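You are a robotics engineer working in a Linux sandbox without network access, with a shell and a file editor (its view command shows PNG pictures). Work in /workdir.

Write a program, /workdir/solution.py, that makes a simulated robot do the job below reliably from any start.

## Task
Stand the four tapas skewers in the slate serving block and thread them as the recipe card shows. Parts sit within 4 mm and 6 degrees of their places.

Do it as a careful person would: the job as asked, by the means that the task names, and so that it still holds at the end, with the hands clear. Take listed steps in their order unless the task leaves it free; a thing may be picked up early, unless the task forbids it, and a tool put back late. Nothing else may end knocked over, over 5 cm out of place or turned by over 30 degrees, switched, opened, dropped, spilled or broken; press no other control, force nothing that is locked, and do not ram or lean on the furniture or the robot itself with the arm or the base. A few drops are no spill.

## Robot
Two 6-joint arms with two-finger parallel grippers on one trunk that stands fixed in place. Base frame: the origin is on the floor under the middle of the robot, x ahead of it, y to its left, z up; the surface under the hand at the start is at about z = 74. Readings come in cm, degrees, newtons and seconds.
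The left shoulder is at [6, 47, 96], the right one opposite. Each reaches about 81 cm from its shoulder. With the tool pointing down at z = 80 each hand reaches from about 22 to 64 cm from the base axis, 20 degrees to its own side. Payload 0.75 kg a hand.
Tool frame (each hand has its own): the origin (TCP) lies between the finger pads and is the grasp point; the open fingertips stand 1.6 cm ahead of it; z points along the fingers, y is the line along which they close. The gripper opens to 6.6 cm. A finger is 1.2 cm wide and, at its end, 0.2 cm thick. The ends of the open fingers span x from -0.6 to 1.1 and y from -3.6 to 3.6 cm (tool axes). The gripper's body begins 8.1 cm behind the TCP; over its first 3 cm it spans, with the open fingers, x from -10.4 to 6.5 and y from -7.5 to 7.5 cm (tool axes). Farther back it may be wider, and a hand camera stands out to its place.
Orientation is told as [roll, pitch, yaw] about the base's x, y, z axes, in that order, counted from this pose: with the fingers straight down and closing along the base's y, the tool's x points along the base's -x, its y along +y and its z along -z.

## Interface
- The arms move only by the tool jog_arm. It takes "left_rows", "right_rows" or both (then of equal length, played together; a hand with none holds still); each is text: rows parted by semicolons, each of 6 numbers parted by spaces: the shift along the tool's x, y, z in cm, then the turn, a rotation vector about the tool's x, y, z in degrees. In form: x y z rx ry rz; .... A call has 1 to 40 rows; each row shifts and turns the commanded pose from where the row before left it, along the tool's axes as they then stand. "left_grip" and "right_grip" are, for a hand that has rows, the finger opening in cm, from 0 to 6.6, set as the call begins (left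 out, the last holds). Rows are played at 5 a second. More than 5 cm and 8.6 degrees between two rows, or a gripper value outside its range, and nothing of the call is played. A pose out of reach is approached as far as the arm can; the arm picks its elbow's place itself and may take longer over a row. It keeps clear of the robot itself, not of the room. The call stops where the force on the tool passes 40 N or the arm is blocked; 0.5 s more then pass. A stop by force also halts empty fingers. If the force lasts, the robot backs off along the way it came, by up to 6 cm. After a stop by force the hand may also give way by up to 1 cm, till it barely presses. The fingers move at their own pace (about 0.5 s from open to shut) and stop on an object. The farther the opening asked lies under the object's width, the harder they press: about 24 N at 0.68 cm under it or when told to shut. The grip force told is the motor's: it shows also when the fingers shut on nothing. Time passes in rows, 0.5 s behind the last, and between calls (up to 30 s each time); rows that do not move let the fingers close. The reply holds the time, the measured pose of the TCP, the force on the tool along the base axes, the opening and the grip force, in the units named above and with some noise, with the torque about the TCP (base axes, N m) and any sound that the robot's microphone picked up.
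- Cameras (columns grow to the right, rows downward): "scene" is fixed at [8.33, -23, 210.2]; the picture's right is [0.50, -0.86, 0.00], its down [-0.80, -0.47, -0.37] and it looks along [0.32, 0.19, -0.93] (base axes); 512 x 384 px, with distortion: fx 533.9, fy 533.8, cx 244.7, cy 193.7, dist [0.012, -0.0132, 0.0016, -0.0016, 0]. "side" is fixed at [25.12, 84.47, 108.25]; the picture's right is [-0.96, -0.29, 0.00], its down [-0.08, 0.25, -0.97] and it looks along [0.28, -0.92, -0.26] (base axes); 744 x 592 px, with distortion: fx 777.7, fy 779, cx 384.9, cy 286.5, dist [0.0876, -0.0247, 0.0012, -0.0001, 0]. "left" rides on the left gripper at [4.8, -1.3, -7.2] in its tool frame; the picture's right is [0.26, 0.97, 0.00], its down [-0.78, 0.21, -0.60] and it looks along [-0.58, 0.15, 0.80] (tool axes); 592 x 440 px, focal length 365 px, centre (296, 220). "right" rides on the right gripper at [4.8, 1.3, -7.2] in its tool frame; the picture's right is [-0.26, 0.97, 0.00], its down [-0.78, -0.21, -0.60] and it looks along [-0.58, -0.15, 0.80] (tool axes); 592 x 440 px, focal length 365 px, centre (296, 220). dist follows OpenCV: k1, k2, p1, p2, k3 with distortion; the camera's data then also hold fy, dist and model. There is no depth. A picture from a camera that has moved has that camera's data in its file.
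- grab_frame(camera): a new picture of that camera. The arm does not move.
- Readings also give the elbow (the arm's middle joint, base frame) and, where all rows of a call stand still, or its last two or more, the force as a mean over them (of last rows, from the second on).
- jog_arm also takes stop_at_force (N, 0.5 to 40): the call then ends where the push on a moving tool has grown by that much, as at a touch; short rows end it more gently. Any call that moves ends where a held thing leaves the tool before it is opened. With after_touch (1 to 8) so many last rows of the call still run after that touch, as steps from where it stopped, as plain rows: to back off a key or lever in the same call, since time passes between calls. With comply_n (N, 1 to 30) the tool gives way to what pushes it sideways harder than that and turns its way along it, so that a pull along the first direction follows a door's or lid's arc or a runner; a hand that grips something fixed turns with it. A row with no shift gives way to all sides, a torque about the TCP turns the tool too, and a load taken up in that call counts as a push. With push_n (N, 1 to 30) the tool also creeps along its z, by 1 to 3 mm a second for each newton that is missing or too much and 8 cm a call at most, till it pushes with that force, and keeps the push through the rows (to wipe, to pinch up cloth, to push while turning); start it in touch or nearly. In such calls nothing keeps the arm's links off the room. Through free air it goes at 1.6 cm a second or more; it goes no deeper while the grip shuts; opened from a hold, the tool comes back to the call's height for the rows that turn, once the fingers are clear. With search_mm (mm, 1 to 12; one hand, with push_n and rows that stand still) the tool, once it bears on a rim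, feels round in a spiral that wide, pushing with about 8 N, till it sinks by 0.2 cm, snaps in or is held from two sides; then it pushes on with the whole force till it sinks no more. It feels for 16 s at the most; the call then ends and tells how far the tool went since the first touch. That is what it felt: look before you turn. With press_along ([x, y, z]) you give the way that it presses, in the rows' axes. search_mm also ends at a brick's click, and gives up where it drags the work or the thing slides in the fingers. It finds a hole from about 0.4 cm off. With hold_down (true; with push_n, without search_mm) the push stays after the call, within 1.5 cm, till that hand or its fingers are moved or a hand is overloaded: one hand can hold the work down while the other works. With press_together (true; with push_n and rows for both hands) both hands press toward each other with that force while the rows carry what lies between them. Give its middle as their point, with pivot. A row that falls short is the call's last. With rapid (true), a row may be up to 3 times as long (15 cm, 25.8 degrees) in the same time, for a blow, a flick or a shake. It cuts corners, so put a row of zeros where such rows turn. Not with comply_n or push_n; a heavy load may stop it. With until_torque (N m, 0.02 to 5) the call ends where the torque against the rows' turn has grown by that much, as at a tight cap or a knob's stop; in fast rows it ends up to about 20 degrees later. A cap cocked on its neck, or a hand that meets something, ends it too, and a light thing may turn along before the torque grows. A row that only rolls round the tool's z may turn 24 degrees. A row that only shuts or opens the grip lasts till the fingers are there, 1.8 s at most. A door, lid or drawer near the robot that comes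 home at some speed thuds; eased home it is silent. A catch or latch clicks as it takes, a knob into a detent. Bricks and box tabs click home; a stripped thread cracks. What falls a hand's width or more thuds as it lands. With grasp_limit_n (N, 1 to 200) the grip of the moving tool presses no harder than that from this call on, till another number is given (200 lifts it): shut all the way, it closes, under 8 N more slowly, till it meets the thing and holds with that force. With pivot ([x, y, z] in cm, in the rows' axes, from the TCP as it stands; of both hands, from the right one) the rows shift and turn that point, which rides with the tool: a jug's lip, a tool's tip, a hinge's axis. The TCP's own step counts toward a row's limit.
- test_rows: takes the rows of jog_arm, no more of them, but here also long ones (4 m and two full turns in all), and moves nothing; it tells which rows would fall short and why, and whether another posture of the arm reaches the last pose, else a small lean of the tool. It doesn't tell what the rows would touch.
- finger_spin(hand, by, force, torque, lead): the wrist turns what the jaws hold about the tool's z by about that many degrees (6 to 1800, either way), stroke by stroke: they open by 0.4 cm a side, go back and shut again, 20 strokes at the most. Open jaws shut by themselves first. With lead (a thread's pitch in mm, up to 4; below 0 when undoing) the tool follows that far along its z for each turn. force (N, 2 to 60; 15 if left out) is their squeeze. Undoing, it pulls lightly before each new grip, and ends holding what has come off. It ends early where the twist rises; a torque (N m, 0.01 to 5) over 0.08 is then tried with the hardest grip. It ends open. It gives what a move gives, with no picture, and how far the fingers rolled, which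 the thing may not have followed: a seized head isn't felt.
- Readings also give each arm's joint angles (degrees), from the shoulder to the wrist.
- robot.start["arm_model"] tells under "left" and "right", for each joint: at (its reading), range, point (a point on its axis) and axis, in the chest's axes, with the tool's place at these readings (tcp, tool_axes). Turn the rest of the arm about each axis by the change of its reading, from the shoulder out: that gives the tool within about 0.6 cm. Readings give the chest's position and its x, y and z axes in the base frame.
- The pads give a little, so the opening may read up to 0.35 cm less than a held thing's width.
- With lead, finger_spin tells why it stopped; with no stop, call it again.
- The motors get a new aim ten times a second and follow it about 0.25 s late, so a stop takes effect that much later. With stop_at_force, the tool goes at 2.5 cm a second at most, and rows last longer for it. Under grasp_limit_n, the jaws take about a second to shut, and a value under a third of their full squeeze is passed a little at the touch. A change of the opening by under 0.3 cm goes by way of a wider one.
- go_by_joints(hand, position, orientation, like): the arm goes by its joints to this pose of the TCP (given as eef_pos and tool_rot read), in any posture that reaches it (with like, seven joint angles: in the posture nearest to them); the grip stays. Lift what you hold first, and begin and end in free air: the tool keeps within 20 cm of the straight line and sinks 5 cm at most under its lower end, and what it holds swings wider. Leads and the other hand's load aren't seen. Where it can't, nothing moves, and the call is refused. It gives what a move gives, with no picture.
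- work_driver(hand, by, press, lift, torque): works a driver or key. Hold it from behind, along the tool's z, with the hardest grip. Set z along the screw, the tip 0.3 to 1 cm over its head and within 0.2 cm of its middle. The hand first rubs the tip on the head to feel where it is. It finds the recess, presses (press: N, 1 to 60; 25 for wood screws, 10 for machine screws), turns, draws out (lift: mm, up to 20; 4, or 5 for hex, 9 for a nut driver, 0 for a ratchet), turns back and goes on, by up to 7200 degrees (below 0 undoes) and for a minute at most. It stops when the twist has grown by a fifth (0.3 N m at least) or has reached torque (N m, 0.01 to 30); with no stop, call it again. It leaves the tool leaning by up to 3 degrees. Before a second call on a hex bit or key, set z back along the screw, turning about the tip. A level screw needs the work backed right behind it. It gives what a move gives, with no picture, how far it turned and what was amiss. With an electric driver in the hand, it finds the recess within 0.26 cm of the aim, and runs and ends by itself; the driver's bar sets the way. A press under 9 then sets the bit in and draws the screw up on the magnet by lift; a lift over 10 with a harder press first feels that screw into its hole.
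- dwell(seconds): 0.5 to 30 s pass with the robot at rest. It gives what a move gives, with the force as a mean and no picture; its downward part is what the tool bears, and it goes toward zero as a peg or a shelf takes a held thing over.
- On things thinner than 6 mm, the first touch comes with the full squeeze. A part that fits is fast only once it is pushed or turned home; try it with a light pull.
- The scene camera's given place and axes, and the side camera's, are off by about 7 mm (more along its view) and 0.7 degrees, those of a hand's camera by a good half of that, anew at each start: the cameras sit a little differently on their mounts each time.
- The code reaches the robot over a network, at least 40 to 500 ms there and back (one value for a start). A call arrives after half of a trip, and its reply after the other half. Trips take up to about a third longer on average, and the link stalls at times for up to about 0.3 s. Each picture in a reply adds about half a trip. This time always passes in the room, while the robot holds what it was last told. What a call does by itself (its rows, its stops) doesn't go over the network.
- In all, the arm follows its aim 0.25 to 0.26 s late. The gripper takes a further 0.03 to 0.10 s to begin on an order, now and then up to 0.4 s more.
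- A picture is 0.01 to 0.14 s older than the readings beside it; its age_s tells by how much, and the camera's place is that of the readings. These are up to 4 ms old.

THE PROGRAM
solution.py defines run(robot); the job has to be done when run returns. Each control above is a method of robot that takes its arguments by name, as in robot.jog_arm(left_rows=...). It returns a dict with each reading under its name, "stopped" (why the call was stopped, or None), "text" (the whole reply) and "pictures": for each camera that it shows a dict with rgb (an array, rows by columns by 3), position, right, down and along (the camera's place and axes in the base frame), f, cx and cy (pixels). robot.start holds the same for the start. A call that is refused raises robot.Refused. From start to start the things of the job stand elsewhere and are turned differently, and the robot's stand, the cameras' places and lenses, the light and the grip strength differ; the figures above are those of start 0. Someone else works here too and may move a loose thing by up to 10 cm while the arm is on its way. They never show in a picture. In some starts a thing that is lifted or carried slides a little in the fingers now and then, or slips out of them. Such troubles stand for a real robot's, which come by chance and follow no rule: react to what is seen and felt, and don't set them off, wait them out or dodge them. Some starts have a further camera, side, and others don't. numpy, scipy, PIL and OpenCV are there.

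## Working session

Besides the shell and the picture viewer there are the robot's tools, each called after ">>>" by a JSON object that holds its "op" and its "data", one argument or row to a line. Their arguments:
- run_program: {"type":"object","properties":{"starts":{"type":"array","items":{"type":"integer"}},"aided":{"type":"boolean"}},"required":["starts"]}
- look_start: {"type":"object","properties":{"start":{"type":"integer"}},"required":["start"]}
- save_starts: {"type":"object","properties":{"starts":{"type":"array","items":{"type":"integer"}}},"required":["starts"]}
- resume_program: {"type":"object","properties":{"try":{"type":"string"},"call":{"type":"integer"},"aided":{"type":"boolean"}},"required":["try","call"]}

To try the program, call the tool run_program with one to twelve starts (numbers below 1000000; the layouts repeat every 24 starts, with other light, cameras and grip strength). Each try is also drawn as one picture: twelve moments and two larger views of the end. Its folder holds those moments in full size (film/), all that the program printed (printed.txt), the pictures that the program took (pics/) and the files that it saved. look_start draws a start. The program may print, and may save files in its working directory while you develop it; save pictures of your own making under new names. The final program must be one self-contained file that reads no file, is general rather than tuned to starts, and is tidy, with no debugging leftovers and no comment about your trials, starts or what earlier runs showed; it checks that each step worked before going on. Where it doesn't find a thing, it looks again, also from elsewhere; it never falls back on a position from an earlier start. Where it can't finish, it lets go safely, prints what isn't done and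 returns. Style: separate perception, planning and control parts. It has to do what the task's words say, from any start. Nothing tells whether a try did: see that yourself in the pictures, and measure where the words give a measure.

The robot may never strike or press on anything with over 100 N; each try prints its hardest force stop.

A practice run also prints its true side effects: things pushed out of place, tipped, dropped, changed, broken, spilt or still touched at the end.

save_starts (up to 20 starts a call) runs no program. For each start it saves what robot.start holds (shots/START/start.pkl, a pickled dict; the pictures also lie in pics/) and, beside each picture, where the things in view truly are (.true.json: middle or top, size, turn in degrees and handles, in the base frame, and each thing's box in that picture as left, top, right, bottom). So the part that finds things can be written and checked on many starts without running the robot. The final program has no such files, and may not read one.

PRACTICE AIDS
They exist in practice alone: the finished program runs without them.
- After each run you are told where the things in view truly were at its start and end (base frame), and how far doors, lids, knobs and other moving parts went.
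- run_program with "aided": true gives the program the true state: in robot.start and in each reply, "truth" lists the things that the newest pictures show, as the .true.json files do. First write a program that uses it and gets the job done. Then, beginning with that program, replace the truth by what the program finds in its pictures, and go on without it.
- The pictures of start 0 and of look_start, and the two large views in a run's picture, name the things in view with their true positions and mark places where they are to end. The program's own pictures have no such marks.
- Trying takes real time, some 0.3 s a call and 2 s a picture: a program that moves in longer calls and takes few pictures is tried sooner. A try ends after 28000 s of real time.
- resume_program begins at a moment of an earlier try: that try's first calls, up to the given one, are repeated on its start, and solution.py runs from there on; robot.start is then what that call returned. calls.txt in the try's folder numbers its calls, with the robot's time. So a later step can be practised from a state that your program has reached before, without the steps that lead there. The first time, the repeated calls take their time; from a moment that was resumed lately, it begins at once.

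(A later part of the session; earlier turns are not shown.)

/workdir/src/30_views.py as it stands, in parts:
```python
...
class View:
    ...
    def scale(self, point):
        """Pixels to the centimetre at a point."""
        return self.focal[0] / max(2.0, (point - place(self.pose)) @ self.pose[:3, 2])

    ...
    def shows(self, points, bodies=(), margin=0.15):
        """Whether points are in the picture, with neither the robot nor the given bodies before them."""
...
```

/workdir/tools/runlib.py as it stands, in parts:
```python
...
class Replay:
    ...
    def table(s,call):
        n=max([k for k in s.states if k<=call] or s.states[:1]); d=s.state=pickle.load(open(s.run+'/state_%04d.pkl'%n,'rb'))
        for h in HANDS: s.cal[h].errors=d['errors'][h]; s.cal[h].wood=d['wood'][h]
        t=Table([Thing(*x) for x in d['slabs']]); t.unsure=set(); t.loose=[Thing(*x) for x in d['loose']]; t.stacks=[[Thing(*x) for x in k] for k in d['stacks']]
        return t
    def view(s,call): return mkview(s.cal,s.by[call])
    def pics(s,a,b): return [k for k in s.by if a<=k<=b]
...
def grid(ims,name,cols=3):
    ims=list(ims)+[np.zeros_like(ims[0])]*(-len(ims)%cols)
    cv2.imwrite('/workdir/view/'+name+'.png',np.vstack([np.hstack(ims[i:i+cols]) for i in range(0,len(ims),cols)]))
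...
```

View /workdir/runs/016_start20/film.png

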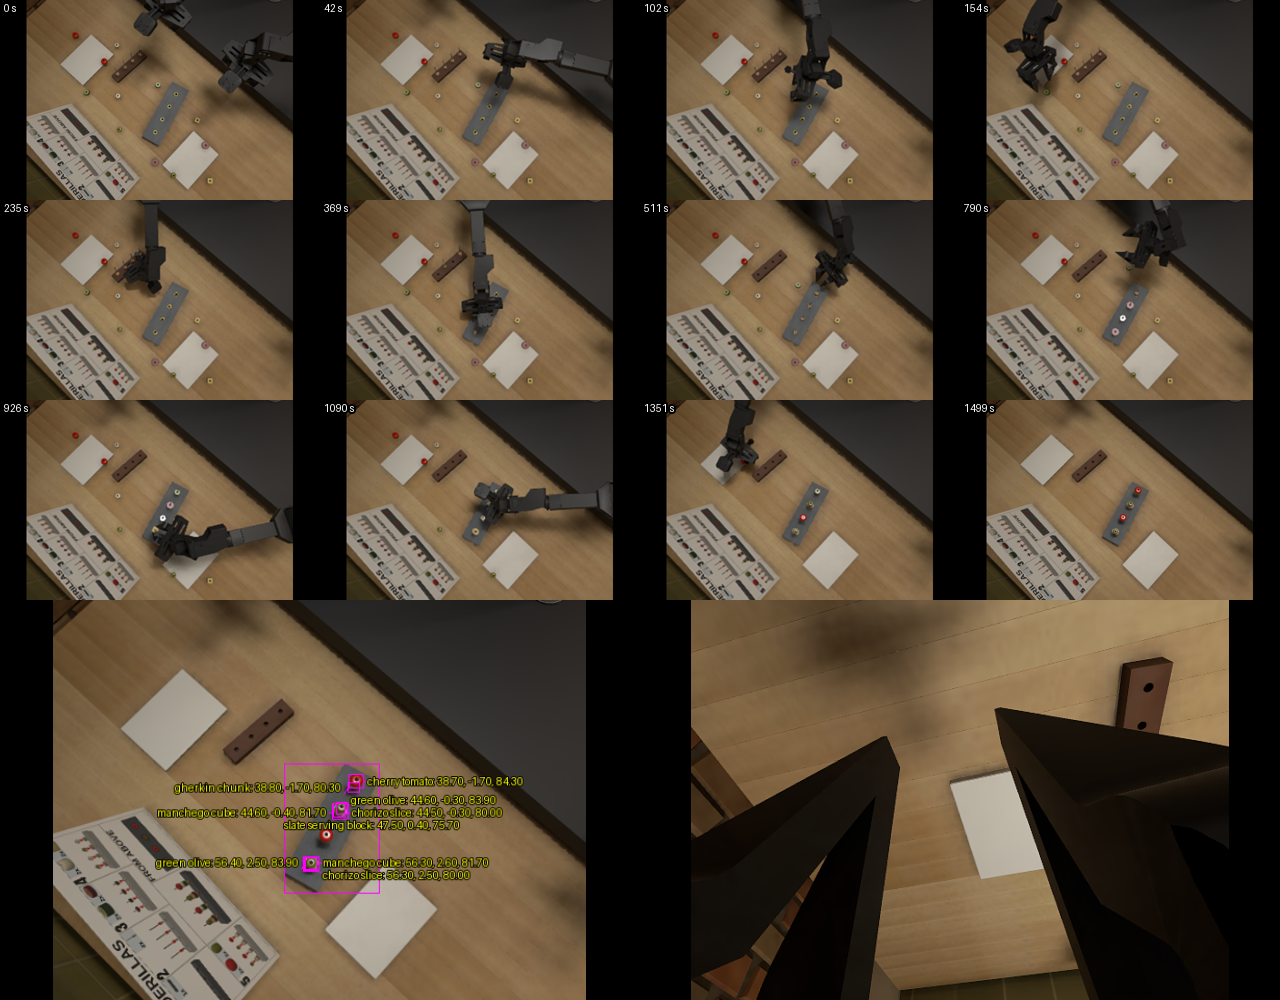

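```bash
cd /workdir; grep -v -E ' track| follow' runs/016_start20/notes.txt | cut -c1-170
```

```text
39 calibrated {'left': np.float64(0.9537021686214867), 'right': np.float64(0.9552444579769312)}
74  seated 0.17 skewer [-0.01 -0.03 -0.01] t0.7  4 TRUE [49.1, -25.4, 80.9] y-94 t0
74  seated 0.20 skewer [-0.27 -0.06 -0.01] t10.2  4 TRUE [49.1, -25.4, 80.9] y-94 t0
74  seated 0.17 skewer [ 0.13 -0.22  0.08] t5.9  4 TRUE [40.7, -24.8, 80.9] y-94 t0
74  seated 0.18 skewer [ 0.07  0.01 -0.09] t7.9  4 TRUE [36.5, -24.5, 80.9] y-94 t0
74  seated 0.88 skewer [ 0.04 -0.14  0.04] t0.3  4 TRUE [49.1, -25.4, 80.9] y-94 t0
74  seated 0.91 skewer [ 0.03 -0.08  0.01] t0.3  4 TRUE [44.9, -25.1, 80.9] y-94 t0
74  seated 0.88 skewer [ 0.01 -0.09  0.03] t0.3  4 TRUE [40.7, -24.8, 80.9] y-94 t0
74  seated 0.89 skewer [-0.01 -0.02 -0.03] t0.1  4 TRUE [36.5, -24.5, 80.9] y-94 t0
74 update 33 views; missing {} stacks [0, 0, 0, 0] blk [47.47  0.38 74.  ] []
74 === right skewer [ 40.63 -24.85  77.83] t0 h0 -> 0 cost 4.9 lean 40 drop 0.0 open 3.0
79  seated 0.95 skewer [ 0.03 -0.01 -0.04] t0.3  2 TRUE [40.7, -24.8, 80.9] y-94 t0
79  seated 0.95 skewer [ 0.   -0.   -0.01] t0.3  2 TRUE [40.7, -24.8, 80.9] y-94 t0
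87  held 0.95 [ 0.19 -0.02  1.07] moved 0.09 1.5 axis [ 0.66 -0.01 -0.75] w 1.28
95  held 0.95 [ 0.19 -0.01  1.05] moved 0.02 0.1 axis [ 0.66 -0.01 -0.75] w 1.28
95  hole [-0.01 -0.03  0.09] 3
100  enter False 0.10/0.24 0.13/-0.11 0.04/0.11 0.47/0.84 [3.0, 2.8, 5.1]
107  held 0.94 [ 0.19 -0.02  1.05] moved 0.01 4.2 axis [ 0.72 -0.   -0.7 ] w 1.28
107  hole [-0.   -0.03  0.08] 3
111  enter True 0.04/0.12 0.05/0.00 0.05/-0.02 [2.0, 2.2, -0.2]
112  held 0.94 [ 0.19 -0.02  1.04] moved 0.01 0.7 axis [ 0.72 -0.   -0.69] w 1.28
113  home [0.02 0.02 0.14] [-2.8, -4.6, 0.6]
117  seated 0.94 skewer [0.04 0.07 0.03] t0.2  1 TRUE [56.3, 2.5, 81.5] y37 t0
117 === right skewer [ 49.04 -25.5   77.84] t0 h0 -> 1 cost 3.4 lean 25 drop 0.0 open 3.0
121  seated 0.93 skewer [-0.18  0.14  0.05] t0.3  2 TRUE [48.9, -25.4, 80.9] y-94 t0
121  seated 0.94 skewer [ 0.    0.   -0.01] t0.3  2 TRUE [48.9, -25.4, 80.9] y-94 t0
129  held 0.92 [ 0.11 -0.03  1.42] moved 0.02 2.0 axis [-0.44 -0.   -0.9 ] w 1.29
135  held 0.94 [ 0.11 -0.03  1.43] moved 0.01 0.2 axis [-0.44 -0.   -0.9 ] w 1.29
135  hole [ 0.05 -0.02  0.09] 3
141  enter True 0.15/0.09 0.10/0.19 0.09/-0.03 0.08/0.15 0.16/0.21 [2.6, 3.9, 1.3]
142  held 0.93 [ 0.11 -0.03  1.41] moved 0.01 0.6 axis [-0.45  0.01 -0.89] w 1.29
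143  home [0.08 0.11 0.61] [-4.3, -3.8, 0.1]
147  seated 0.90 skewer [-0.02  0.02  0.09] t1.2  1 TRUE [50.4, 1.1, 81.5] y-145 t0
147 === right skewer [ 44.84 -25.15  77.81] t0 h0 -> 2 cost 3.3 lean 25 drop 0.0 open 3.0
151  seated 0.96 skewer [-0.3  -0.11  0.12] t0.1  2 TRUE [44.6, -25.3, 80.9] y-95 t0
151  seated 0.96 skewer [ 0.   -0.    0.01] t0.3  2 TRUE [44.6, -25.3, 80.9] y-95 t0
159  held 0.93 [ 0.43 -0.01  1.48] moved 0.19 1.1 axis [-0.44 -0.01 -0.9 ] w 1.28
165  held 0.94 [ 0.43 -0.02  1.5 ] moved 0.02 0.6 axis [-0.43 -0.01 -0.9 ] w 1.28
165  hole [0.05 0.01 0.11] 3
170  enter True 0.11/0.10 0.10/-0.02 0.05/0.01 0.07/0.05 [3.2, 1.8, -0.4]
171  held 0.91 [ 0.43 -0.02  1.5 ] moved 0.01 2.4 axis [-0.39  0.   -0.92] w 1.28
172  home [0.06 0.1  0.3 ] [-4.0, -3.8, 1.3]
176  seated 0.95 skewer [0.02 0.05 0.07] t1.5  1 TRUE [44.6, -0.3, 81.5] y-131 t0
176 === right skewer [ 36.42 -24.48  77.77] t0 h0 -> 3 cost 3.4 lean 20 drop 0.0 open 3.0
180  seated 0.93 skewer [-0.09 -0.11  0.06] t0.2  2 TRUE [36.4, -24.6, 80.9] y-95 t0
180  seated 0.93 skewer [-0.    0.    0.01] t0.2  2 TRUE [36.4, -24.6, 80.9] y-95 t0
188  held 0.93 [0.26 0.   1.23] moved 0.05 0.9 axis [ 0.35 -0.01 -0.94] w 1.28
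194  held 0.96 [ 0.26 -0.    1.24] moved 0.01 0.3 axis [ 0.35 -0.   -0.94] w 1.28
194  hole [-0.   -0.03  0.08] 3
201  enter False 0.06/-0.05 0.11/0.08 0.14/-0.20 0.22/0.33 0.09/-0.04 0.29/0.78 [-0.3, -0.1, 8.1]
208  held 0.79 [ 0.28 -0.03  1.25] moved 0.03 0.8 axis [ 0.35  0.01 -0.93] w 1.28
208  hole [-0.   -0.03  0.07] 3
214  enter True 0.19/0.36 0.12/0.05 0.10/-0.15 0.08/0.09 0.11/0.04 [2.3, 3.2, 0.8]
215  held 0.75 [0.27 0.   1.28] moved 0.05 1.2 axis [ 0.35 -0.01 -0.94] w 1.27
216  home [ 0.11 -0.07  0.28] [0.3, -1.0, 1.4]
220  seated 0.96 skewer [0.01 0.07 0.01] t0.2  1 TRUE [38.8, -1.7, 81.5] y44 t0
220 === left chorizo [65.09 10.51 74.65] t0 h0 -> 0 cost 3.5 lean 35 drop 0.0 open 4.6
233  held 0.93 [0.44 0.02 1.37] moved 0.17 0.4 axis [-0.58 -0.   -0.81] w 2.84
239  held 0.95 [0.48 0.01 1.4 ] moved 0.05 0.4 axis [-0.59  0.   -0.81] w 2.83
239  tip 0.97 [ 0.04 -0.08  0.04] t0.1 3 TRUE [56.3, 2.5, 81.5] y37 t0
244  enter False 0.08/-0.07 0.10/-0.19 0.03/0.31 0.35/0.54 [2.6, -1.3, -0.1]
251  held 0.94 [0.49 0.01 1.42] moved 0.02 0.5 axis [-0.58  0.01 -0.81] w 2.83
251  tip 0.95 [-0.05  0.01  0.03] t0.1 3 TRUE [56.3, 2.5, 81.5] y37 t0
257  enter True 0.07/-0.35 0.08/0.04 0.08/0.04 0.01/0.22 0.18/0.02 [3.6, -2.6, 0.7]
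258  held 0.94 [0.49 0.01 1.43] moved 0.01 0.2 axis [-0.58  0.01 -0.81] w 2.83
262  home [-0.03 -0.05  0.31] [1.4, -0.9, 1.5]
266  seated 0.81 chorizo [ 0.04 -0.05 -0.08] t0.2  1 TRUE [56.3, 2.5, 80.0] y-14 t0
266 === right gherkin [ 63.3  -30.42  74.92] t1 h0 -> 1 cost 3.2 lean 25 drop 0.0 open 4.0
279  held 0.92 [ 0.18 -0.    1.13] moved 0.08 0.4 axis [-0.43  0.   -0.9 ] w 2.27
285  held 0.91 [ 0.18 -0.    1.14] moved 0.01 0.2 axis [-0.43 -0.   -0.9 ] w 2.27
285  tip 0.97 [-0.13 -0.15  0.02] t0.1 3 TRUE [50.4, 1.1, 81.5] y-145 t0
292  enter False 0.36/0.52 0.25/0.44 0.09/-0.41 0.12/-0.07 0.42/1.09 0.60/0.86 [5.5, 5.2, 6.1]
299  held 0.91 [ 0.19 -0.    1.15] moved 0.01 0.3 axis [-0.43 -0.   -0.9 ] w 2.27
299  tip 0.97 [ 0.   -0.02  0.02] t0.2 3 TRUE [50.4, 1.1, 81.5] y-145 t0
306  enter True 0.12/0.10 0.13/0.22 0.17/-0.23 0.39/0.44 0.03/0.38 0.21/-0.31 [4.3, 2.3, 0.0]
307  held 0.94 [ 0.19 -0.    1.15] moved 0.00 0.4 axis [-0.43 -0.   -0.9 ] w 2.27
311  home [0.01 0.05 0.45] [0.8, 1.5, 2.0]
315  seated 0.85 gherkin [ 0.01  0.04 -0.01] t1.8  1 TRUE [50.5, 1.1, 80.3] y-165 t0
315 === left chorizo [46.25 21.   75.87] t1 h0 -> 2 cost 1.4 lean 15 drop 0.0 open 4.6
328  held 0.93 [0.17 0.01 1.27] moved 0.13 0.4 axis [-0.28  0.01 -0.96] w 2.87
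334  held 0.95 [0.18 0.01 1.26] moved 0.02 0.4 axis [-0.28  0.01 -0.96] w 2.87
334  tip 0.96 [-0.21 -0.26  0.01] t0.1 3 TRUE [44.6, -0.3, 81.5] y-131 t0
338  enter True 0.10/0.30 0.03/-0.11 0.05/-0.09 [4.1, -4.0, 1.0]
339  held 0.95 [0.18 0.01 1.25] moved 0.01 0.3 axis [-0.28  0.02 -0.96] w 2.87
343  home [-0.1   0.04  0.22] [-1.1, 1.8, 1.2]
347  seated 0.83 chorizo [-0.15  0.01  0.01] t2.1  1 TRUE [44.5, -0.3, 80.0] y116 t0
347 === right gherkin [ 40.52 -10.28  74.92] t1 h0 -> 3 cost 0.9 lean 5 drop 0.0 open 4.0
354 !!! Setback the gherkin has moved
367  seated 0.93 chorizo [ 0.03  0.03 -0.06] t2.7  3 TRUE [44.5, -0.3, 80.0] y116 t0
367  seated 0.61 skewer [ 0.01 -0.01 -0.01] t0.2  2 TRUE [44.6, -0.3, 81.5] y-131 t0
367  seated 0.87 skewer [-0.02 -0.05  0.04] t0.6  3 TRUE [38.8, -1.7, 81.5] y44 t0
367  seated 0.14 gherkin [-0.26  0.13 -0.1 ] t1.4  3 TRUE [50.5, 1.1, 80.3] y-165 t0
367 update 3 views; missing {} stacks [2, 2, 2, 1] blk [47.48  0.38 74.  ] []
367 === right gherkin [ 31.43 -12.03  74.91] t0 h0 -> 3 cost 0.9 lean 5 drop 0.0 open 4.0
381  held 0.92 [ 0.52 -0.    0.98] moved 0.16 0.1 axis [-0.11 -0.01 -0.99] w 2.27
387  held 0.91 [ 0.52 -0.01  0.99] moved 0.01 0.6 axis [-0.12 -0.01 -0.99] w 2.27
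387  tip 0.95 [ 0.07 -0.    0.04] t0.1 3 TRUE [38.8, -1.7, 81.5] y44 t0
392  enter True 0.25/0.51 0.13/-0.22 0.04/-0.06 0.01/0.18 [1.6, 1.8, 0.2]
393  held 0.92 [ 0.52 -0.01  0.99] moved 0.00 0.3 axis [-0.11 -0.01 -0.99] w 2.27
397  home [-0.   -0.01  0.29] [0.2, -0.8, 1.0]
401  seated 0.93 gherkin [-0.07 -0.06  0.05] t0.7  1 TRUE [38.7, -1.7, 80.3] y140 t0
401 === left manchego [40.75 11.96 75.02] t1 h17 -> 0 cost 4.0 lean 35 drop 0.0 open 3.7
414  held 0.94 [0.31 0.04 1.21] moved 0.06 1.4 axis [ 0.56  0.01 -0.83] w 1.99
420  held 0.93 [0.33 0.05 1.18] moved 0.04 1.1 axis [ 0.56 -0.01 -0.83] w 1.99
420  tip 0.93 [0.02 0.05 0.01] t0.1 3 TRUE [56.3, 2.5, 81.5] y37 t0
427  enter False 0.21/-0.35 0.08/0.11 0.08/0.12 0.09/0.10 0.03/-0.30 0.12/0.62 [3.2, -1.9, 1.3]
434  held 0.95 [0.34 0.04 1.16] moved 0.03 0.4 axis [ 0.56 -0.   -0.83] w 1.99
434  tip 0.94 [-0.04  0.01  0.03] t0.3 3 TRUE [56.3, 2.5, 81.5] y37 t0
441  enter True 0.11/-0.19 0.14/0.16 0.20/-0.45 0.18/0.41 0.10/0.48 0.22/0.12 [3.5, -0.9, -0.4]
442  held 0.95 [0.35 0.03 1.14] moved 0.01 0.3 axis [ 0.56  0.   -0.83] w 1.99
445  home [-0.09  0.05  0.18] [1.4, -0.7, 1.0]
449  seated 0.93 manchego [-0.07  0.1  -0.06] t0.5 yaw -0.5 1 TRUE [56.3, 2.6, 81.7] y-77 t0
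449 === right onion [ 55.49 -19.53  74.96] t1 h0 -> 1 cost 2.3 lean 25 drop 0.0 open 3.8
462  held 0.93 [ 0.19 -0.    1.02] moved 0.04 0.6 axis [-0.41  0.01 -0.91] w 2.06
468  held 0.92 [0.19 0.   1.04] moved 0.02 0.4 axis [-0.41  0.   -0.91] w 2.06
468  tip 0.96 [-0.   -0.02 -0.04] t0.1 3 TRUE [50.4, 1.1, 81.5] y-145 t0
473  enter True 0.12/0.09 0.13/0.17 0.05/-0.02 0.03/0.10 [1.7, 2.6, 0.5]
474  held 0.94 [0.2  0.   1.04] moved 0.01 0.5 axis [-0.42 -0.   -0.91] w 2.06
477  home [0.03 0.02 0.51] [-0.6, 0.2, 2.0]
481  seated 0.95 onion [-0.05  0.02  0.2 ] t0.7  1 TRUE [50.5, 1.1, 82.1] y-135 t0
481 === left manchego [55.56 31.29 75.03] t2 h39 -> 2 cost 1.6 lean 20 drop 0.0 open 3.7
494  held 0.94 [0.5  0.03 1.04] moved 0.13 0.4 axis [-0.36  0.01 -0.93] w 1.97
500  held 0.93 [0.5  0.02 1.04] moved 0.01 0.8 axis [-0.36  0.01 -0.93] w 1.97
500  tip 0.97 [-0.02  0.    0.03] t0.1 3 TRUE [44.6, -0.3, 81.5] y-131 t0
506  enter True 0.05/0.28 0.11/-0.25 0.15/-0.00 0.06/0.06 0.05/-0.06 [3.1, -3.2, 0.6]
507  held 0.92 [0.5  0.02 1.05] moved 0.01 0.2 axis [-0.36  0.01 -0.93] w 1.97
510  home [0.07 0.02 0.2 ] [0.9, 0.2, 1.6]
514  seated 0.95 manchego [ 0.02 -0.12 -0.06] t0.8 yaw 0.6 1 TRUE [44.6, -0.4, 81.7] y13 t0
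514 === right onion [ 39.49 -35.52  74.97] t1 h0 -> 3 cost 0.7 lean 5 drop 0.0 open 3.8
527  held 0.94 [ 0.25 -0.    0.93] moved 0.13 0.8 axis [-0.1 -0.  -1. ] w 2.08
533  held 0.93 [ 0.26 -0.    0.93] moved 0.00 0.2 axis [-0.1  -0.   -0.99] w 2.08
533  tip 0.97 [-0.01  0.01  0.03] t0.2 3 TRUE [38.8, -1.7, 81.5] y44 t0
537  enter True 0.05/-0.23 0.04/0.27 0.02/-0.08 [1.2, 2.6, 0.1]
538  held 0.93 [ 0.25 -0.    0.94] moved 0.00 0.3 axis [-0.11  0.   -0.99] w 2.08
541  home [ 0.03 -0.08  0.17] [-1.3, -0.9, 1.7]
545  seated 0.95 onion [-0.08 -0.08  0.21] t0.5  1 TRUE [38.8, -1.7, 82.1] y-173 t0
545 === right olive [65.32 -9.33 75.2 ] t0 h0 -> 0 cost 4.2 lean 40 drop 0.0 open 3.6
557  held 0.93 [ 0.37 -0.    1.19] moved 0.29 0.5 axis [-0.66 -0.   -0.75] w 1.89
563  held 0.92 [ 0.46 -0.    1.25] moved 0.12 1.1 axis [-0.65 -0.01 -0.76] w 1.89
563  tip 0.94 [ 0.12 -0.01 -0.03] t0.3 3 TRUE [56.3, 2.5, 81.5] y38 t0
569  enter True 0.11/0.53 0.17/0.06 0.10/0.27 0.07/-0.33 0.06/0.23 [3.0, 3.4, 0.0]
570  held 0.92 [ 0.46 -0.    1.27] moved 0.01 0.6 axis [-0.66 -0.02 -0.75] w 1.89
572  home [-0.04 -0.    0.28] [0.4, 0.7, 1.6]
576  seated 0.83 olive [0.08 0.05 0.07] t1.3  1 TRUE [56.4, 2.5, 83.9] y14 t0
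576 === right tomato [ 48.45 -52.22  75.21] t0 h0 -> 1 cost 2.6 lean 30 drop 0.0 open 4.4
588  held 0.95 [ 0.32 -0.03  0.92] moved 0.03 0.5 axis [ 0.51  0.02 -0.86] w 2.59
595  held 0.95 [ 0.33 -0.02  0.88] moved 0.04 0.3 axis [ 0.5   0.02 -0.86] w 2.59
595  tip 0.94 [-0.02  0.02  0.04] t0.2 3 TRUE [50.4, 1.1, 81.5] y-145 t0
601  enter True 0.16/0.37 0.16/-0.27 0.08/0.33 0.06/0.17 0.20/0.19 [1.9, 2.4, 1.5]
602  held 0.95 [ 0.34 -0.02  0.86] moved 0.02 0.1 axis [ 0.5   0.02 -0.86] w 2.59
604  home [0.12 0.08 0.61] [1.1, -0.1, 2.0]
608  seated 0.95 tomato [ 0.08  0.05 -0.03] t0.4  1 TRUE [48.8, -34.0, 76.4] y11 t0
608 === left olive [63.75 19.11 76.42] t1 h0 -> 2 cost 1.5 lean 20 drop 0.0 open 3.6
621  held 0.94 [0.34 0.01 1.03] moved 0.11 0.4 axis [-0.34 -0.01 -0.94] w 1.87
627  held 0.94 [0.36 0.01 1.04] moved 0.02 2.5 axis [-0.34 -0.05 -0.94] w 1.87
627  tip 0.95 [0.03 0.   0.02] t0.0 3 TRUE [44.6, -0.3, 81.5] y-131 t0
631  enter True 0.08/-0.17 0.07/0.20 0.16/-0.04 [3.0, -3.5, 0.9]
632  held 0.95 [0.36 0.01 1.04] moved 0.00 0.2 axis [-0.34 -0.05 -0.94] w 1.87
634  home [0.05 0.03 0.29] [1.4, -1.2, 0.8]
638  seated 0.89 olive [-0.07  0.02  0.03] t1.9  1 TRUE [44.6, -0.3, 83.9] y-115 t0
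638 === right tomato [ 48.73 -34.16  76.4 ] t0 h0 -> 3 cost 0.6 lean 5 drop 0.0 open 4.4
651  held 0.94 [ 0.1  -0.02  0.73] moved 0.04 0.1 axis [-0.1  -0.01 -1.  ] w 2.64
657  held 0.94 [ 0.07 -0.03  0.66] moved 0.08 0.6 axis [-0.1  0.  -1. ] w 2.60
657  tip 0.94 [ 0.   -0.01  0.03] t0.1 3 TRUE [38.8, -1.7, 81.5] y44 t0
661  enter True 0.08/0.03 0.02/-0.02 0.06/0.06 [2.5, 2.0, 0.4]
662  held 0.94 [ 0.08 -0.03  0.63] moved 0.03 0.2 axis [-0.1  0.  -1. ] w 2.60
664  home [0.04 0.04 0.41] [-0.4, -0.4, 1.5]
668  seated 0.93 tomato [-0.02  0.06 -0.09] t0.8  1 TRUE [38.7, -1.7, 84.3] y57 t0
682  seated 0.90 olive [ 0.01  0.05 -0.03] t0.5  3 TRUE [56.4, 2.5, 83.9] y14 t0
682  seated 0.84 skewer [-0.05  0.07 -0.06] t0.0  3 TRUE [56.3, 2.5, 81.5] y38 t0
682  seated 0.83 tomato [ 0.07  0.01 -0.07] t1.2  3 TRUE [38.7, -1.7, 84.3] y57 t0
682  seated 0.88 skewer [-0.    0.07 -0.07] t0.2  2 TRUE [50.5, 1.1, 81.5] y-145 t0
682  seated 0.93 olive [ 0.03 -0.01 -0.05] t0.7  3 TRUE [44.6, -0.3, 83.9] y-115 t0
682  seated 0.87 tomato [-0.02 -0.04  0.06] t0.7  4 TRUE [38.7, -1.7, 84.3] y57 t0
682  seated 0.85 skewer [ 0.02 -0.02 -0.13] t0.3  3 TRUE [38.8, -1.7, 81.5] y44 t0
682 update 4 views; missing {} stacks [4, 4, 4, 4] blk [47.43  0.37 74.  ] []
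682 === right skewer [56.2   2.52 78.44] t0 h0
688  seated 0.93 skewer [ 0.01 -0.02  0.02] t0.3  3 TRUE [56.3, 2.5, 81.5] y38 t0
688  righted False
688 === right skewer [50.32  1.15 78.46] t0 h0
694  seated 0.90 skewer [-0.   -0.05  0.06] t0.4  3 TRUE [50.5, 1.1, 81.5] y-145 t0
694  righted False
694 === right skewer [44.43 -0.33 78.52] t0 h0
700  seated 0.92 skewer [ 0.04 -0.02 -0.02] t0.2  3 TRUE [44.6, -0.3, 81.5] y-131 t0
700  righted False
700 === right skewer [38.63 -1.72 78.41] t0 h0
707  seated 0.93 skewer [-0.05  0.02  0.07] t0.6  3 TRUE [38.8, -1.7, 81.5] y44 t0
707  righted False
712 END cpu 60 clock 1499
```

```bash
cd /workdir; grep -E 'enter|!!!|END|update' runs/016_start3/notes.txt | cut -c1-150; for s in 4 9 12; do echo; grep -E 'DROP|SURVEY|width|!!!|update|END' runs/016_start$s/notes.txt | cut -c1-200; done
```

```text
77 update 34 views; missing {} stacks [0, 0, 0, 0] blk [33.78  6.34 74.  ] ['onion [60.98 24.53 75.32] t87 h87']
101  enter True 0.14/0.15 0.17/0.19 0.04/-0.09 0.06/0.04 [2.2, 4.2, 0.1]
131  enter True 0.05/0.02 0.09/-0.03 0.13/0.24 0.03/-0.10 0.05/-0.09 [2.1, 2.4, -1.0]
159  enter True 0.12/-0.22 0.04/0.10 0.08/0.04 [1.4, 3.0, 0.2]
190  enter True 0.04/0.09 0.09/-0.06 0.08/0.04 0.08/0.03 0.04/0.02 0.04/0.03 [1.2, 1.8, 0.0]
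220  enter True 0.08/-0.01 0.10/0.14 0.09/0.14 0.05/-0.69 0.03/0.06 [3.0, 6.4, 0.9]
252  enter True 0.16/0.41 0.13/-0.18 0.04/0.08 0.02/0.00 [1.9, 3.4, 0.3]
284  enter True 0.03/0.02 0.07/0.14 0.04/-0.09 [1.4, -2.8, 1.3]
315  enter True 0.03/-0.04 0.07/0.01 0.14/0.06 [1.1, -1.1, 0.7]
346  enter True 0.04/0.02 0.03/0.10 0.04/0.09 [2.0, -3.7, 2.0]
377  enter True 0.09/0.16 0.11/0.05 0.03/-0.07 0.08/0.19 [0.4, -2.6, 0.1]
389 !!! Setback the onion is not where it was
400 update 3 views; missing {} stacks [2, 2, 3, 3] blk [33.76  6.32 74.  ] ['tomato [58.16 -1.22 75.39] t87 h4', 'onion [ 21.05 -19.3   75.21] t50 h-8
424  enter True 0.12/-0.16 0.10/-0.02 0.11/-0.01 0.04/0.02 0.07/0.00 [2.6, -2.6, 1.2]
485 update 24 views; missing {} stacks [3, 2, 3, 3] blk [33.75  6.35 74.  ] []
507  enter True 0.12/-0.20 0.07/0.16 0.07/-0.17 [1.7, 3.8, 0.2]
538  enter True 0.04/0.13 0.16/-0.11 0.06/0.12 0.15/0.03 [1.4, 1.8, 0.6]
567  enter True 0.12/-0.07 0.05/-0.11 0.04/0.07 [1.2, 2.1, -1.1]
598  enter True 0.01/0.24 0.09/0.08 0.05/-0.11 0.01/0.20 [1.2, -2.6, 1.3]
627  enter True 0.10/0.03 0.07/-0.14 0.07/0.12 [2.2, -1.3, 0.0]
649 update 5 views; missing {} stacks [4, 4, 4, 4] blk [33.73  6.31 74.  ] []
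680 END cpu 108 clock 1317

76 update 33 views; missing {} stacks [0, 0, 0, 0] blk [53.88  4.44 74.  ] []
90 DROP at [ 47.87 -15.23  92.48]
92 width 0.11
111 DROP at [48.49 -8.5  88.08]
130 DROP at [49.52 -3.61 87.93]
149 DROP at [53.44  5.26 87.03]
154 SURVEY
206 update 24 views; missing {'skewer': 4} stacks [0, 0, 0, 0] blk [53.91  4.43 74.  ] []
206 SURVEY
256 update 24 views; missing {'skewer': 4} stacks [0, 0, 0, 0] blk [53.88  4.44 74.  ] []
261 END cpu 64 clock 618

72 update 32 views; missing {} stacks [0, 0, 0, 0] blk [46.23  4.69 74.  ] []
86 DROP at [ 66.85 -18.78  90.61]
88 width 0.0
107 DROP at [ 61.83 -12.27  89.38]
125 DROP at [58.11 -4.95 91.02]
143 DROP at [54.96  1.66 87.29]
148 SURVEY
197 update 24 views; missing {'skewer': 4} stacks [0, 0, 0, 0] blk [46.23  4.72 74.  ] []
197 SURVEY
246 update 24 views; missing {'skewer': 4} stacks [0, 0, 0, 0] blk [46.22  4.7  74.  ] []
251 END cpu 70 clock 687

74 update 32 views; missing {} stacks [0, 0, 0, 0] blk [55.47  0.35 74.  ] []
88 DROP at [ 58.9  -16.41  92.2 ]
90 width 0.0
109 DROP at [54.83 -9.7  91.52]
127 DROP at [57.72 -4.98 85.82]
145 DROP at [57.09  0.31 87.82]
150 SURVEY
198 update 23 views; missing {'skewer': 4} stacks [0, 0, 0, 0] blk [55.44  0.34 74.  ] []
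198 SURVEY
247 update 23 views; missing {'skewer': 4, 'gherkin': 1} stacks [0, 0, 0, 0] blk [55.45  0.33 74.  ] []
252 END cpu 56 clock 597
```

View /workdir/runs/016_start4/film.png

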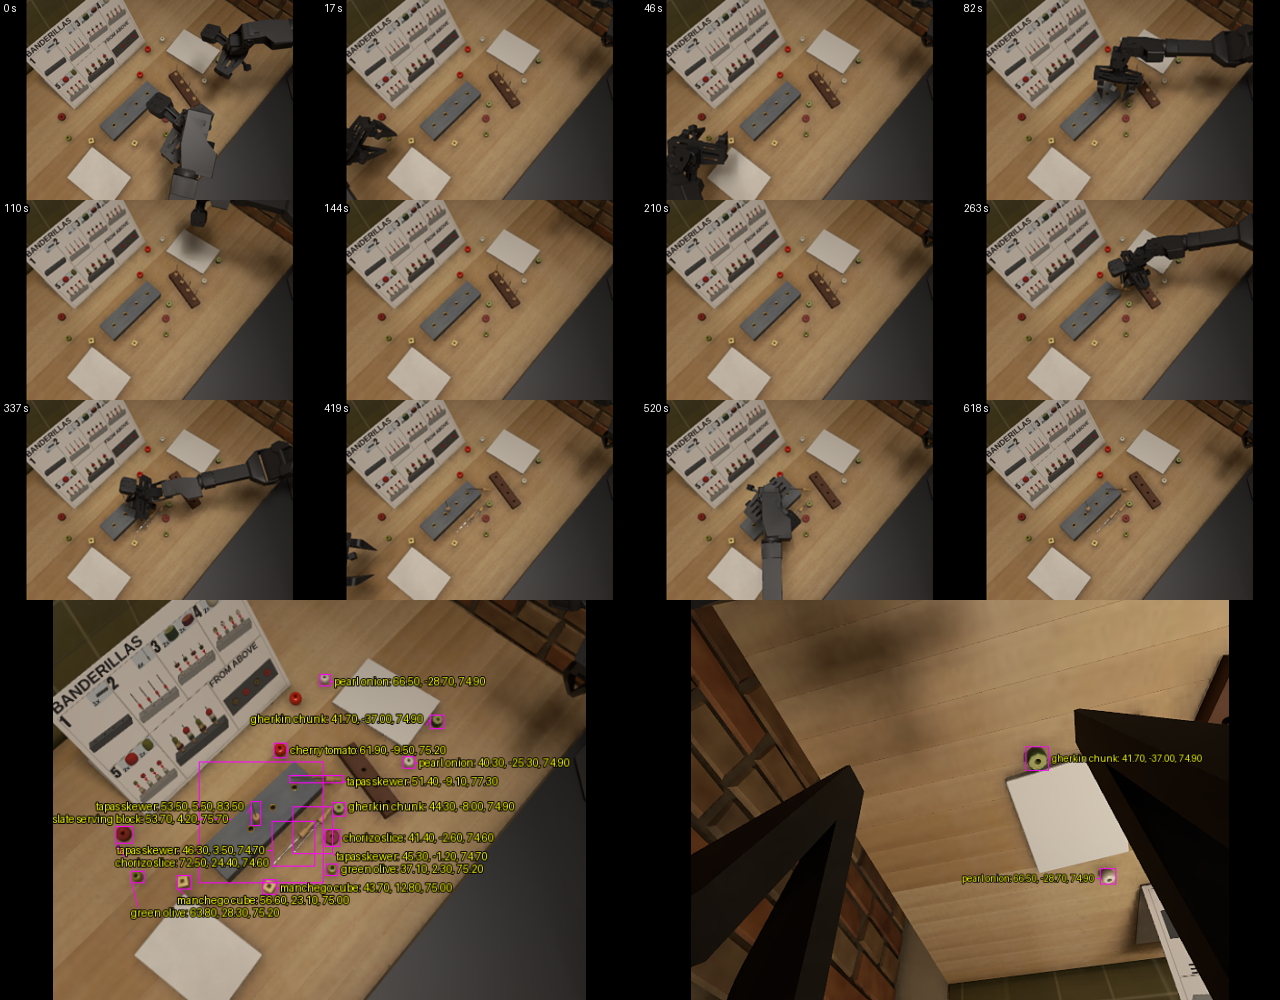

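```bash
cd /workdir; cat > /tmp/v.py <<'EOF'
from runlib import *
ims=[]
for s,a,b in ((4,154,256),(9,148,246),(12,150,247)):
    R=Replay('016_start%d'%s); t=R.table(b); ks=R.pics(a,b); V=[R.view(k) for k in ks]
    T={}
    for k in ks:
        for i,x in enumerate(R.by[k]['truth'] or []):
            if x['name']=='tapas skewer': T[tuple(x['centre'])]=x
    print(s,[(x['centre'],x['yaw'],x['tilt']) for x in T.values()])
    if s==4: print(list(T.values())[0])
    c=np.mean([x['centre'] for x in T.values()],0); pts=np.array([x['centre'] for x in T.values()])
    sc=[v.shows(pts).sum()*v.scale(c) for v in V]; o=np.argsort(sc)[::-1][:2]
    for i in o: ims.append(cv2.imread(R.by[ks[i]]['file']))
grid(ims,'a',2)
EOF
./py /tmp/v.py
```

```text
4 [([46.3, 3.5, 74.7], 0.0, 90), ([45.3, -1.2, 74.7], -177.0, 90), ([51.4, -9.1, 77.3], -69.0, 60), ([53.5, 5.5, 83.5], -7.0, 0)]
{'name': 'tapas skewer', 'centre': [46.3, 3.5, 74.7], 'size': [1.4, 1.4, 12.2], 'yaw': 0.0, 'tilt': 90, 'foot_top_z': [73.7, 75.7]}
9 [([55.2, 1.8, 83.5], 10.0, 0), ([61.6, 3.5, 74.7], 159.0, 90), ([59.6, -14.7, 74.7], 134.0, 90), ([68.7, -4.4, 74.7], 2.0, 90)]
12 [([56.9, 7.3, 78.1], -179.0, 90), ([59.7, -3.0, 74.7], -42.0, 90), ([56.6, 0.4, 78.1], -170.0, 90), ([62.3, -8.7, 74.7], 151.0, 90)]
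```

View /workdir/view/a.png

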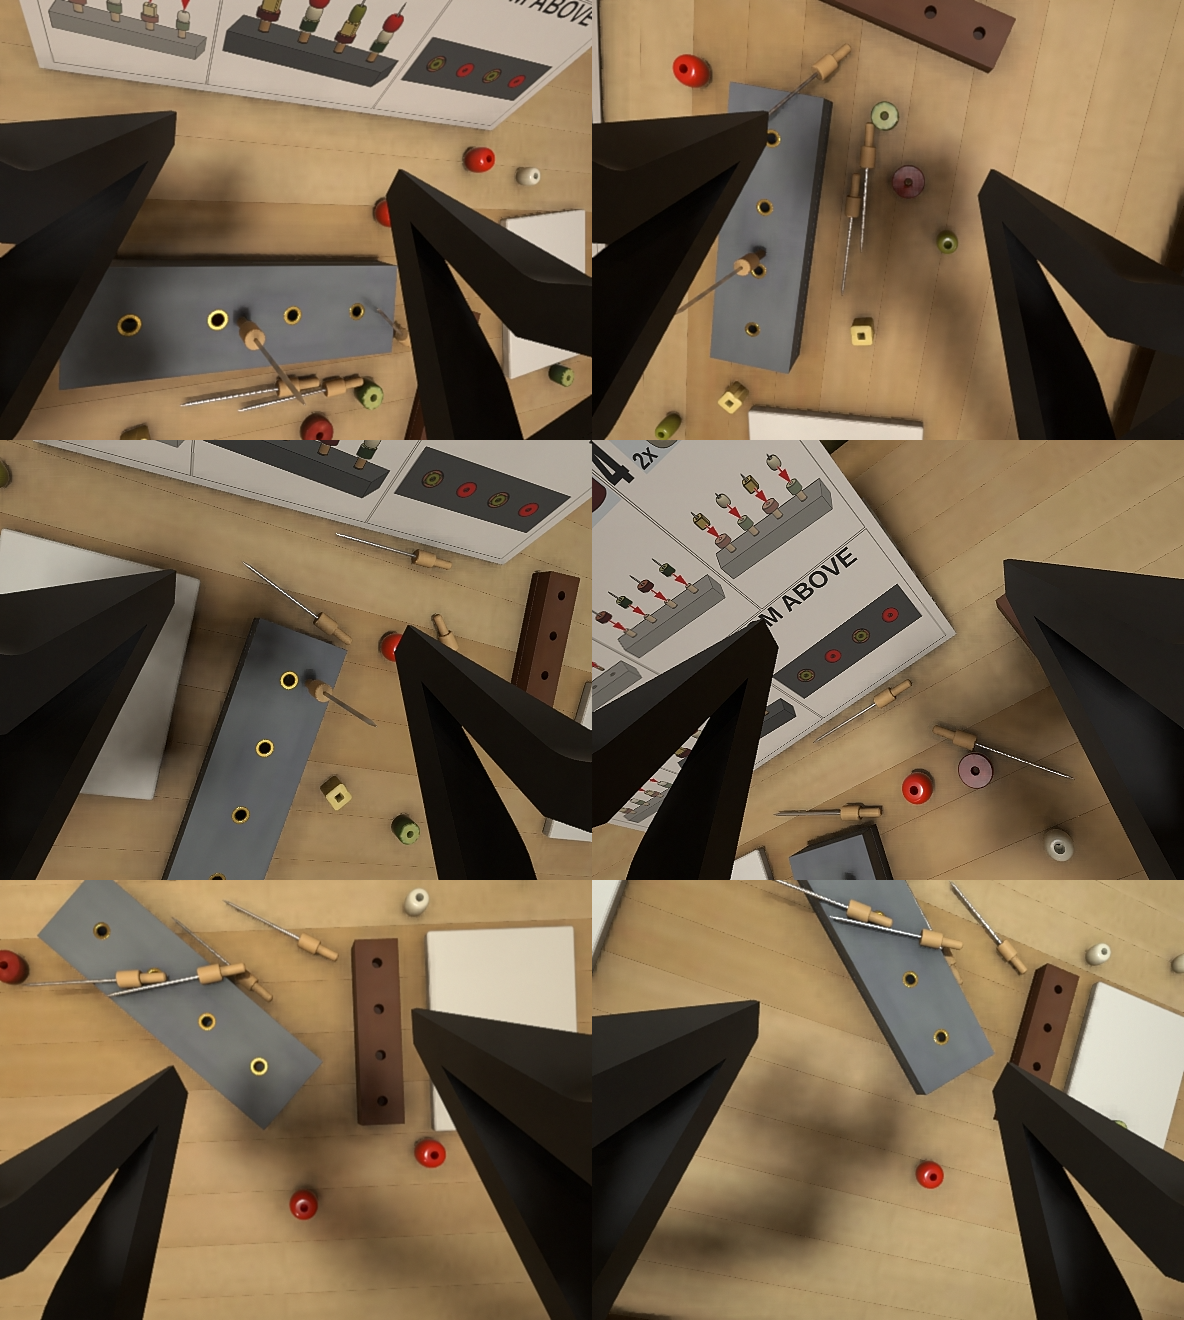

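```bash
cd /workdir; awk '$1>=378 && $1<=500' runs/016_start3/notes.txt | grep -v -E 'held|tip|track' | cut -c1-260; awk '$1>=198' runs/016_start12/notes.txt | cut -c1-150 | grep -E 'gherkin'
```

```text
381  home [-0.05  0.01  0.24] [-0.1, -1.3, 1.9]
385  seated 0.92 manchego [-0.03 -0.01 -0.02] t0.8 yaw 0.6 1 TRUE [34.1, 3.5, 81.7] y88 t0
385 === left onion [60.98 24.53 75.32] t87 h87 -> 1 cost 14.2 lean 50 drop 0.0 open 3.3
389  follow 0.52 onion [60.85 24.54 75.51] t29 h-96 d [-0.12  0.01  0.19] 2
389 !!! Setback the onion is not where it was
400  follow 0.86 olive [55.35 19.64 75.2 ] t0 h0 d [-0.02  0.03 -0.01] 3
400  follow 0.85 manchego [58.99 41.48 75.03] t1 h81 d [-0.06 -0.08 -0.03] 2
400  follow 0.81 tomato [58.16 -1.22 75.39] t87 h4 d [-0.02 -0.21  0.18] 3
400  follow 0.10 onion [60.76 24.63 75.87] t0 h0 d [-0.22  0.1   0.56] 3
400  seated 0.86 skewer [-0.03  0.02 -0.02] t0.1  3 TRUE [34.4, 9.5, 81.5] y-81 t0
400 update 3 views; missing {} stacks [2, 2, 3, 3] blk [33.76  6.32 74.  ] ['tomato [58.16 -1.22 75.39] t87 h4', 'onion [ 21.05 -19.3   75.21] t50 h-89']
400 === left manchego [58.99 41.48 75.03] t1 h81 -> 0 cost 0.7 lean 0 drop 0.0 open 3.7
404  follow 1.03 manchego [59.11 41.56 75.01] t1 h80 d [ 0.13  0.08 -0.01] 2
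424  enter True 0.12/-0.16 0.10/-0.02 0.11/-0.01 0.04/0.02 0.07/0.00 [2.6, -2.6, 1.2]
428  home [ 0.01 -0.01  0.32] [0.9, -0.5, 1.0]
432  seated 0.93 manchego [ 0.03  0.14 -0.06] t0.3 yaw -0.2 1 TRUE [34.6, 15.6, 81.7] y-2 t0
432 === NONE
485  follow 0.97 olive [55.37 19.63 75.21] t1 h0 d [ 0.02 -0.01  0.01] 4
485  follow 0.94 olive [38.55 35.53 75.21] t1 h0 d [-0.08  0.06 -0.  ] 4
485  follow 0.77 tomato [60.27 -5.67 75.22] t1 h0 d [-0.1  -0.06  0.  ] 4
485  follow 0.81 tomato [58.12 -1.06 75.21] t1 h0 d [-0.04  0.16 -0.18] 4
485  follow 0.01 onion [ 19.   -18.85  74.95] t0 h0 d [-2.05  0.45 -0.26] 2
485  seated 0.86 manchego [-0.06 -0.04  0.07] t1.6 yaw -2.6 3 TRUE [34.6, 15.6, 81.7] y-2 t0
485  seated 0.70 skewer [-0.01 -0.05 -0.07] t0.7  2 TRUE [34.7, 15.5, 81.5] y-115 t0
485  seated 0.73 gherkin [ 0.07  0.01 -0.1 ] t1.3  4 TRUE [34.3, 9.5, 80.3] y138 t0
485  seated 0.47 onion [-0.06 -0.19 -0.18] t1.1  4 TRUE [33.9, -2.6, 82.1] y-86 t0
485  seated 0.86 skewer [ 0.12  0.04 -0.02] t0.5  4 TRUE [34.4, 9.5, 81.5] y-81 t0
485  seated 0.92 manchego [-0.07 -0.   -0.04] t0.5 yaw -0.3 4 TRUE [34.1, 3.5, 81.7] y88 t0
485  seated 0.88 skewer [-0.    0.   -0.06] t0.2  4 TRUE [34.2, 3.5, 81.5] y-115 t0
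485  seated 0.89 onion [ 0.08  0.01 -0.12] t0.7  4 TRUE [33.9, -2.6, 82.1] y-86 t0
485  seated 0.90 skewer [ 0.1   0.07 -0.04] t0.7  4 TRUE [34.0, -2.5, 81.5] y-94 t0
485 update 24 views; missing {} stacks [3, 2, 3, 3] blk [33.75  6.35 74.  ] []
485 === right onion [ 66.09 -27.97  74.96] t1 h0 -> 1 cost 1.4 lean 20 drop 0.0 open 3.8
489  follow 1.00 onion [ 66.04 -28.04  74.96] t1 h0 d [-0.05 -0.07 -0.  ] 2
198  follow 0.91 gherkin [ 46.1  -28.15  76.12] t1 h0 d [-0.02 -0.02  0.02] 4
198  follow 0.88 gherkin [ 39.92 -37.    74.92] t1 h0 d [-0.08  0.11 -0.04] 4
247  follow 0.97 gherkin [ 46.13 -28.14  76.1 ] t0 h0 d [ 0.03  0.01 -0.02] 4
247  follow 0.23 gherkin [ 39.99 -37.    74.91] t0 h0 d [ 0.08 -0.   -0.01] 4
247 update 23 views; missing {'skewer': 4, 'gherkin': 1} stacks [0, 0, 0, 0] blk [55.45  0.33 74.  ] []
```

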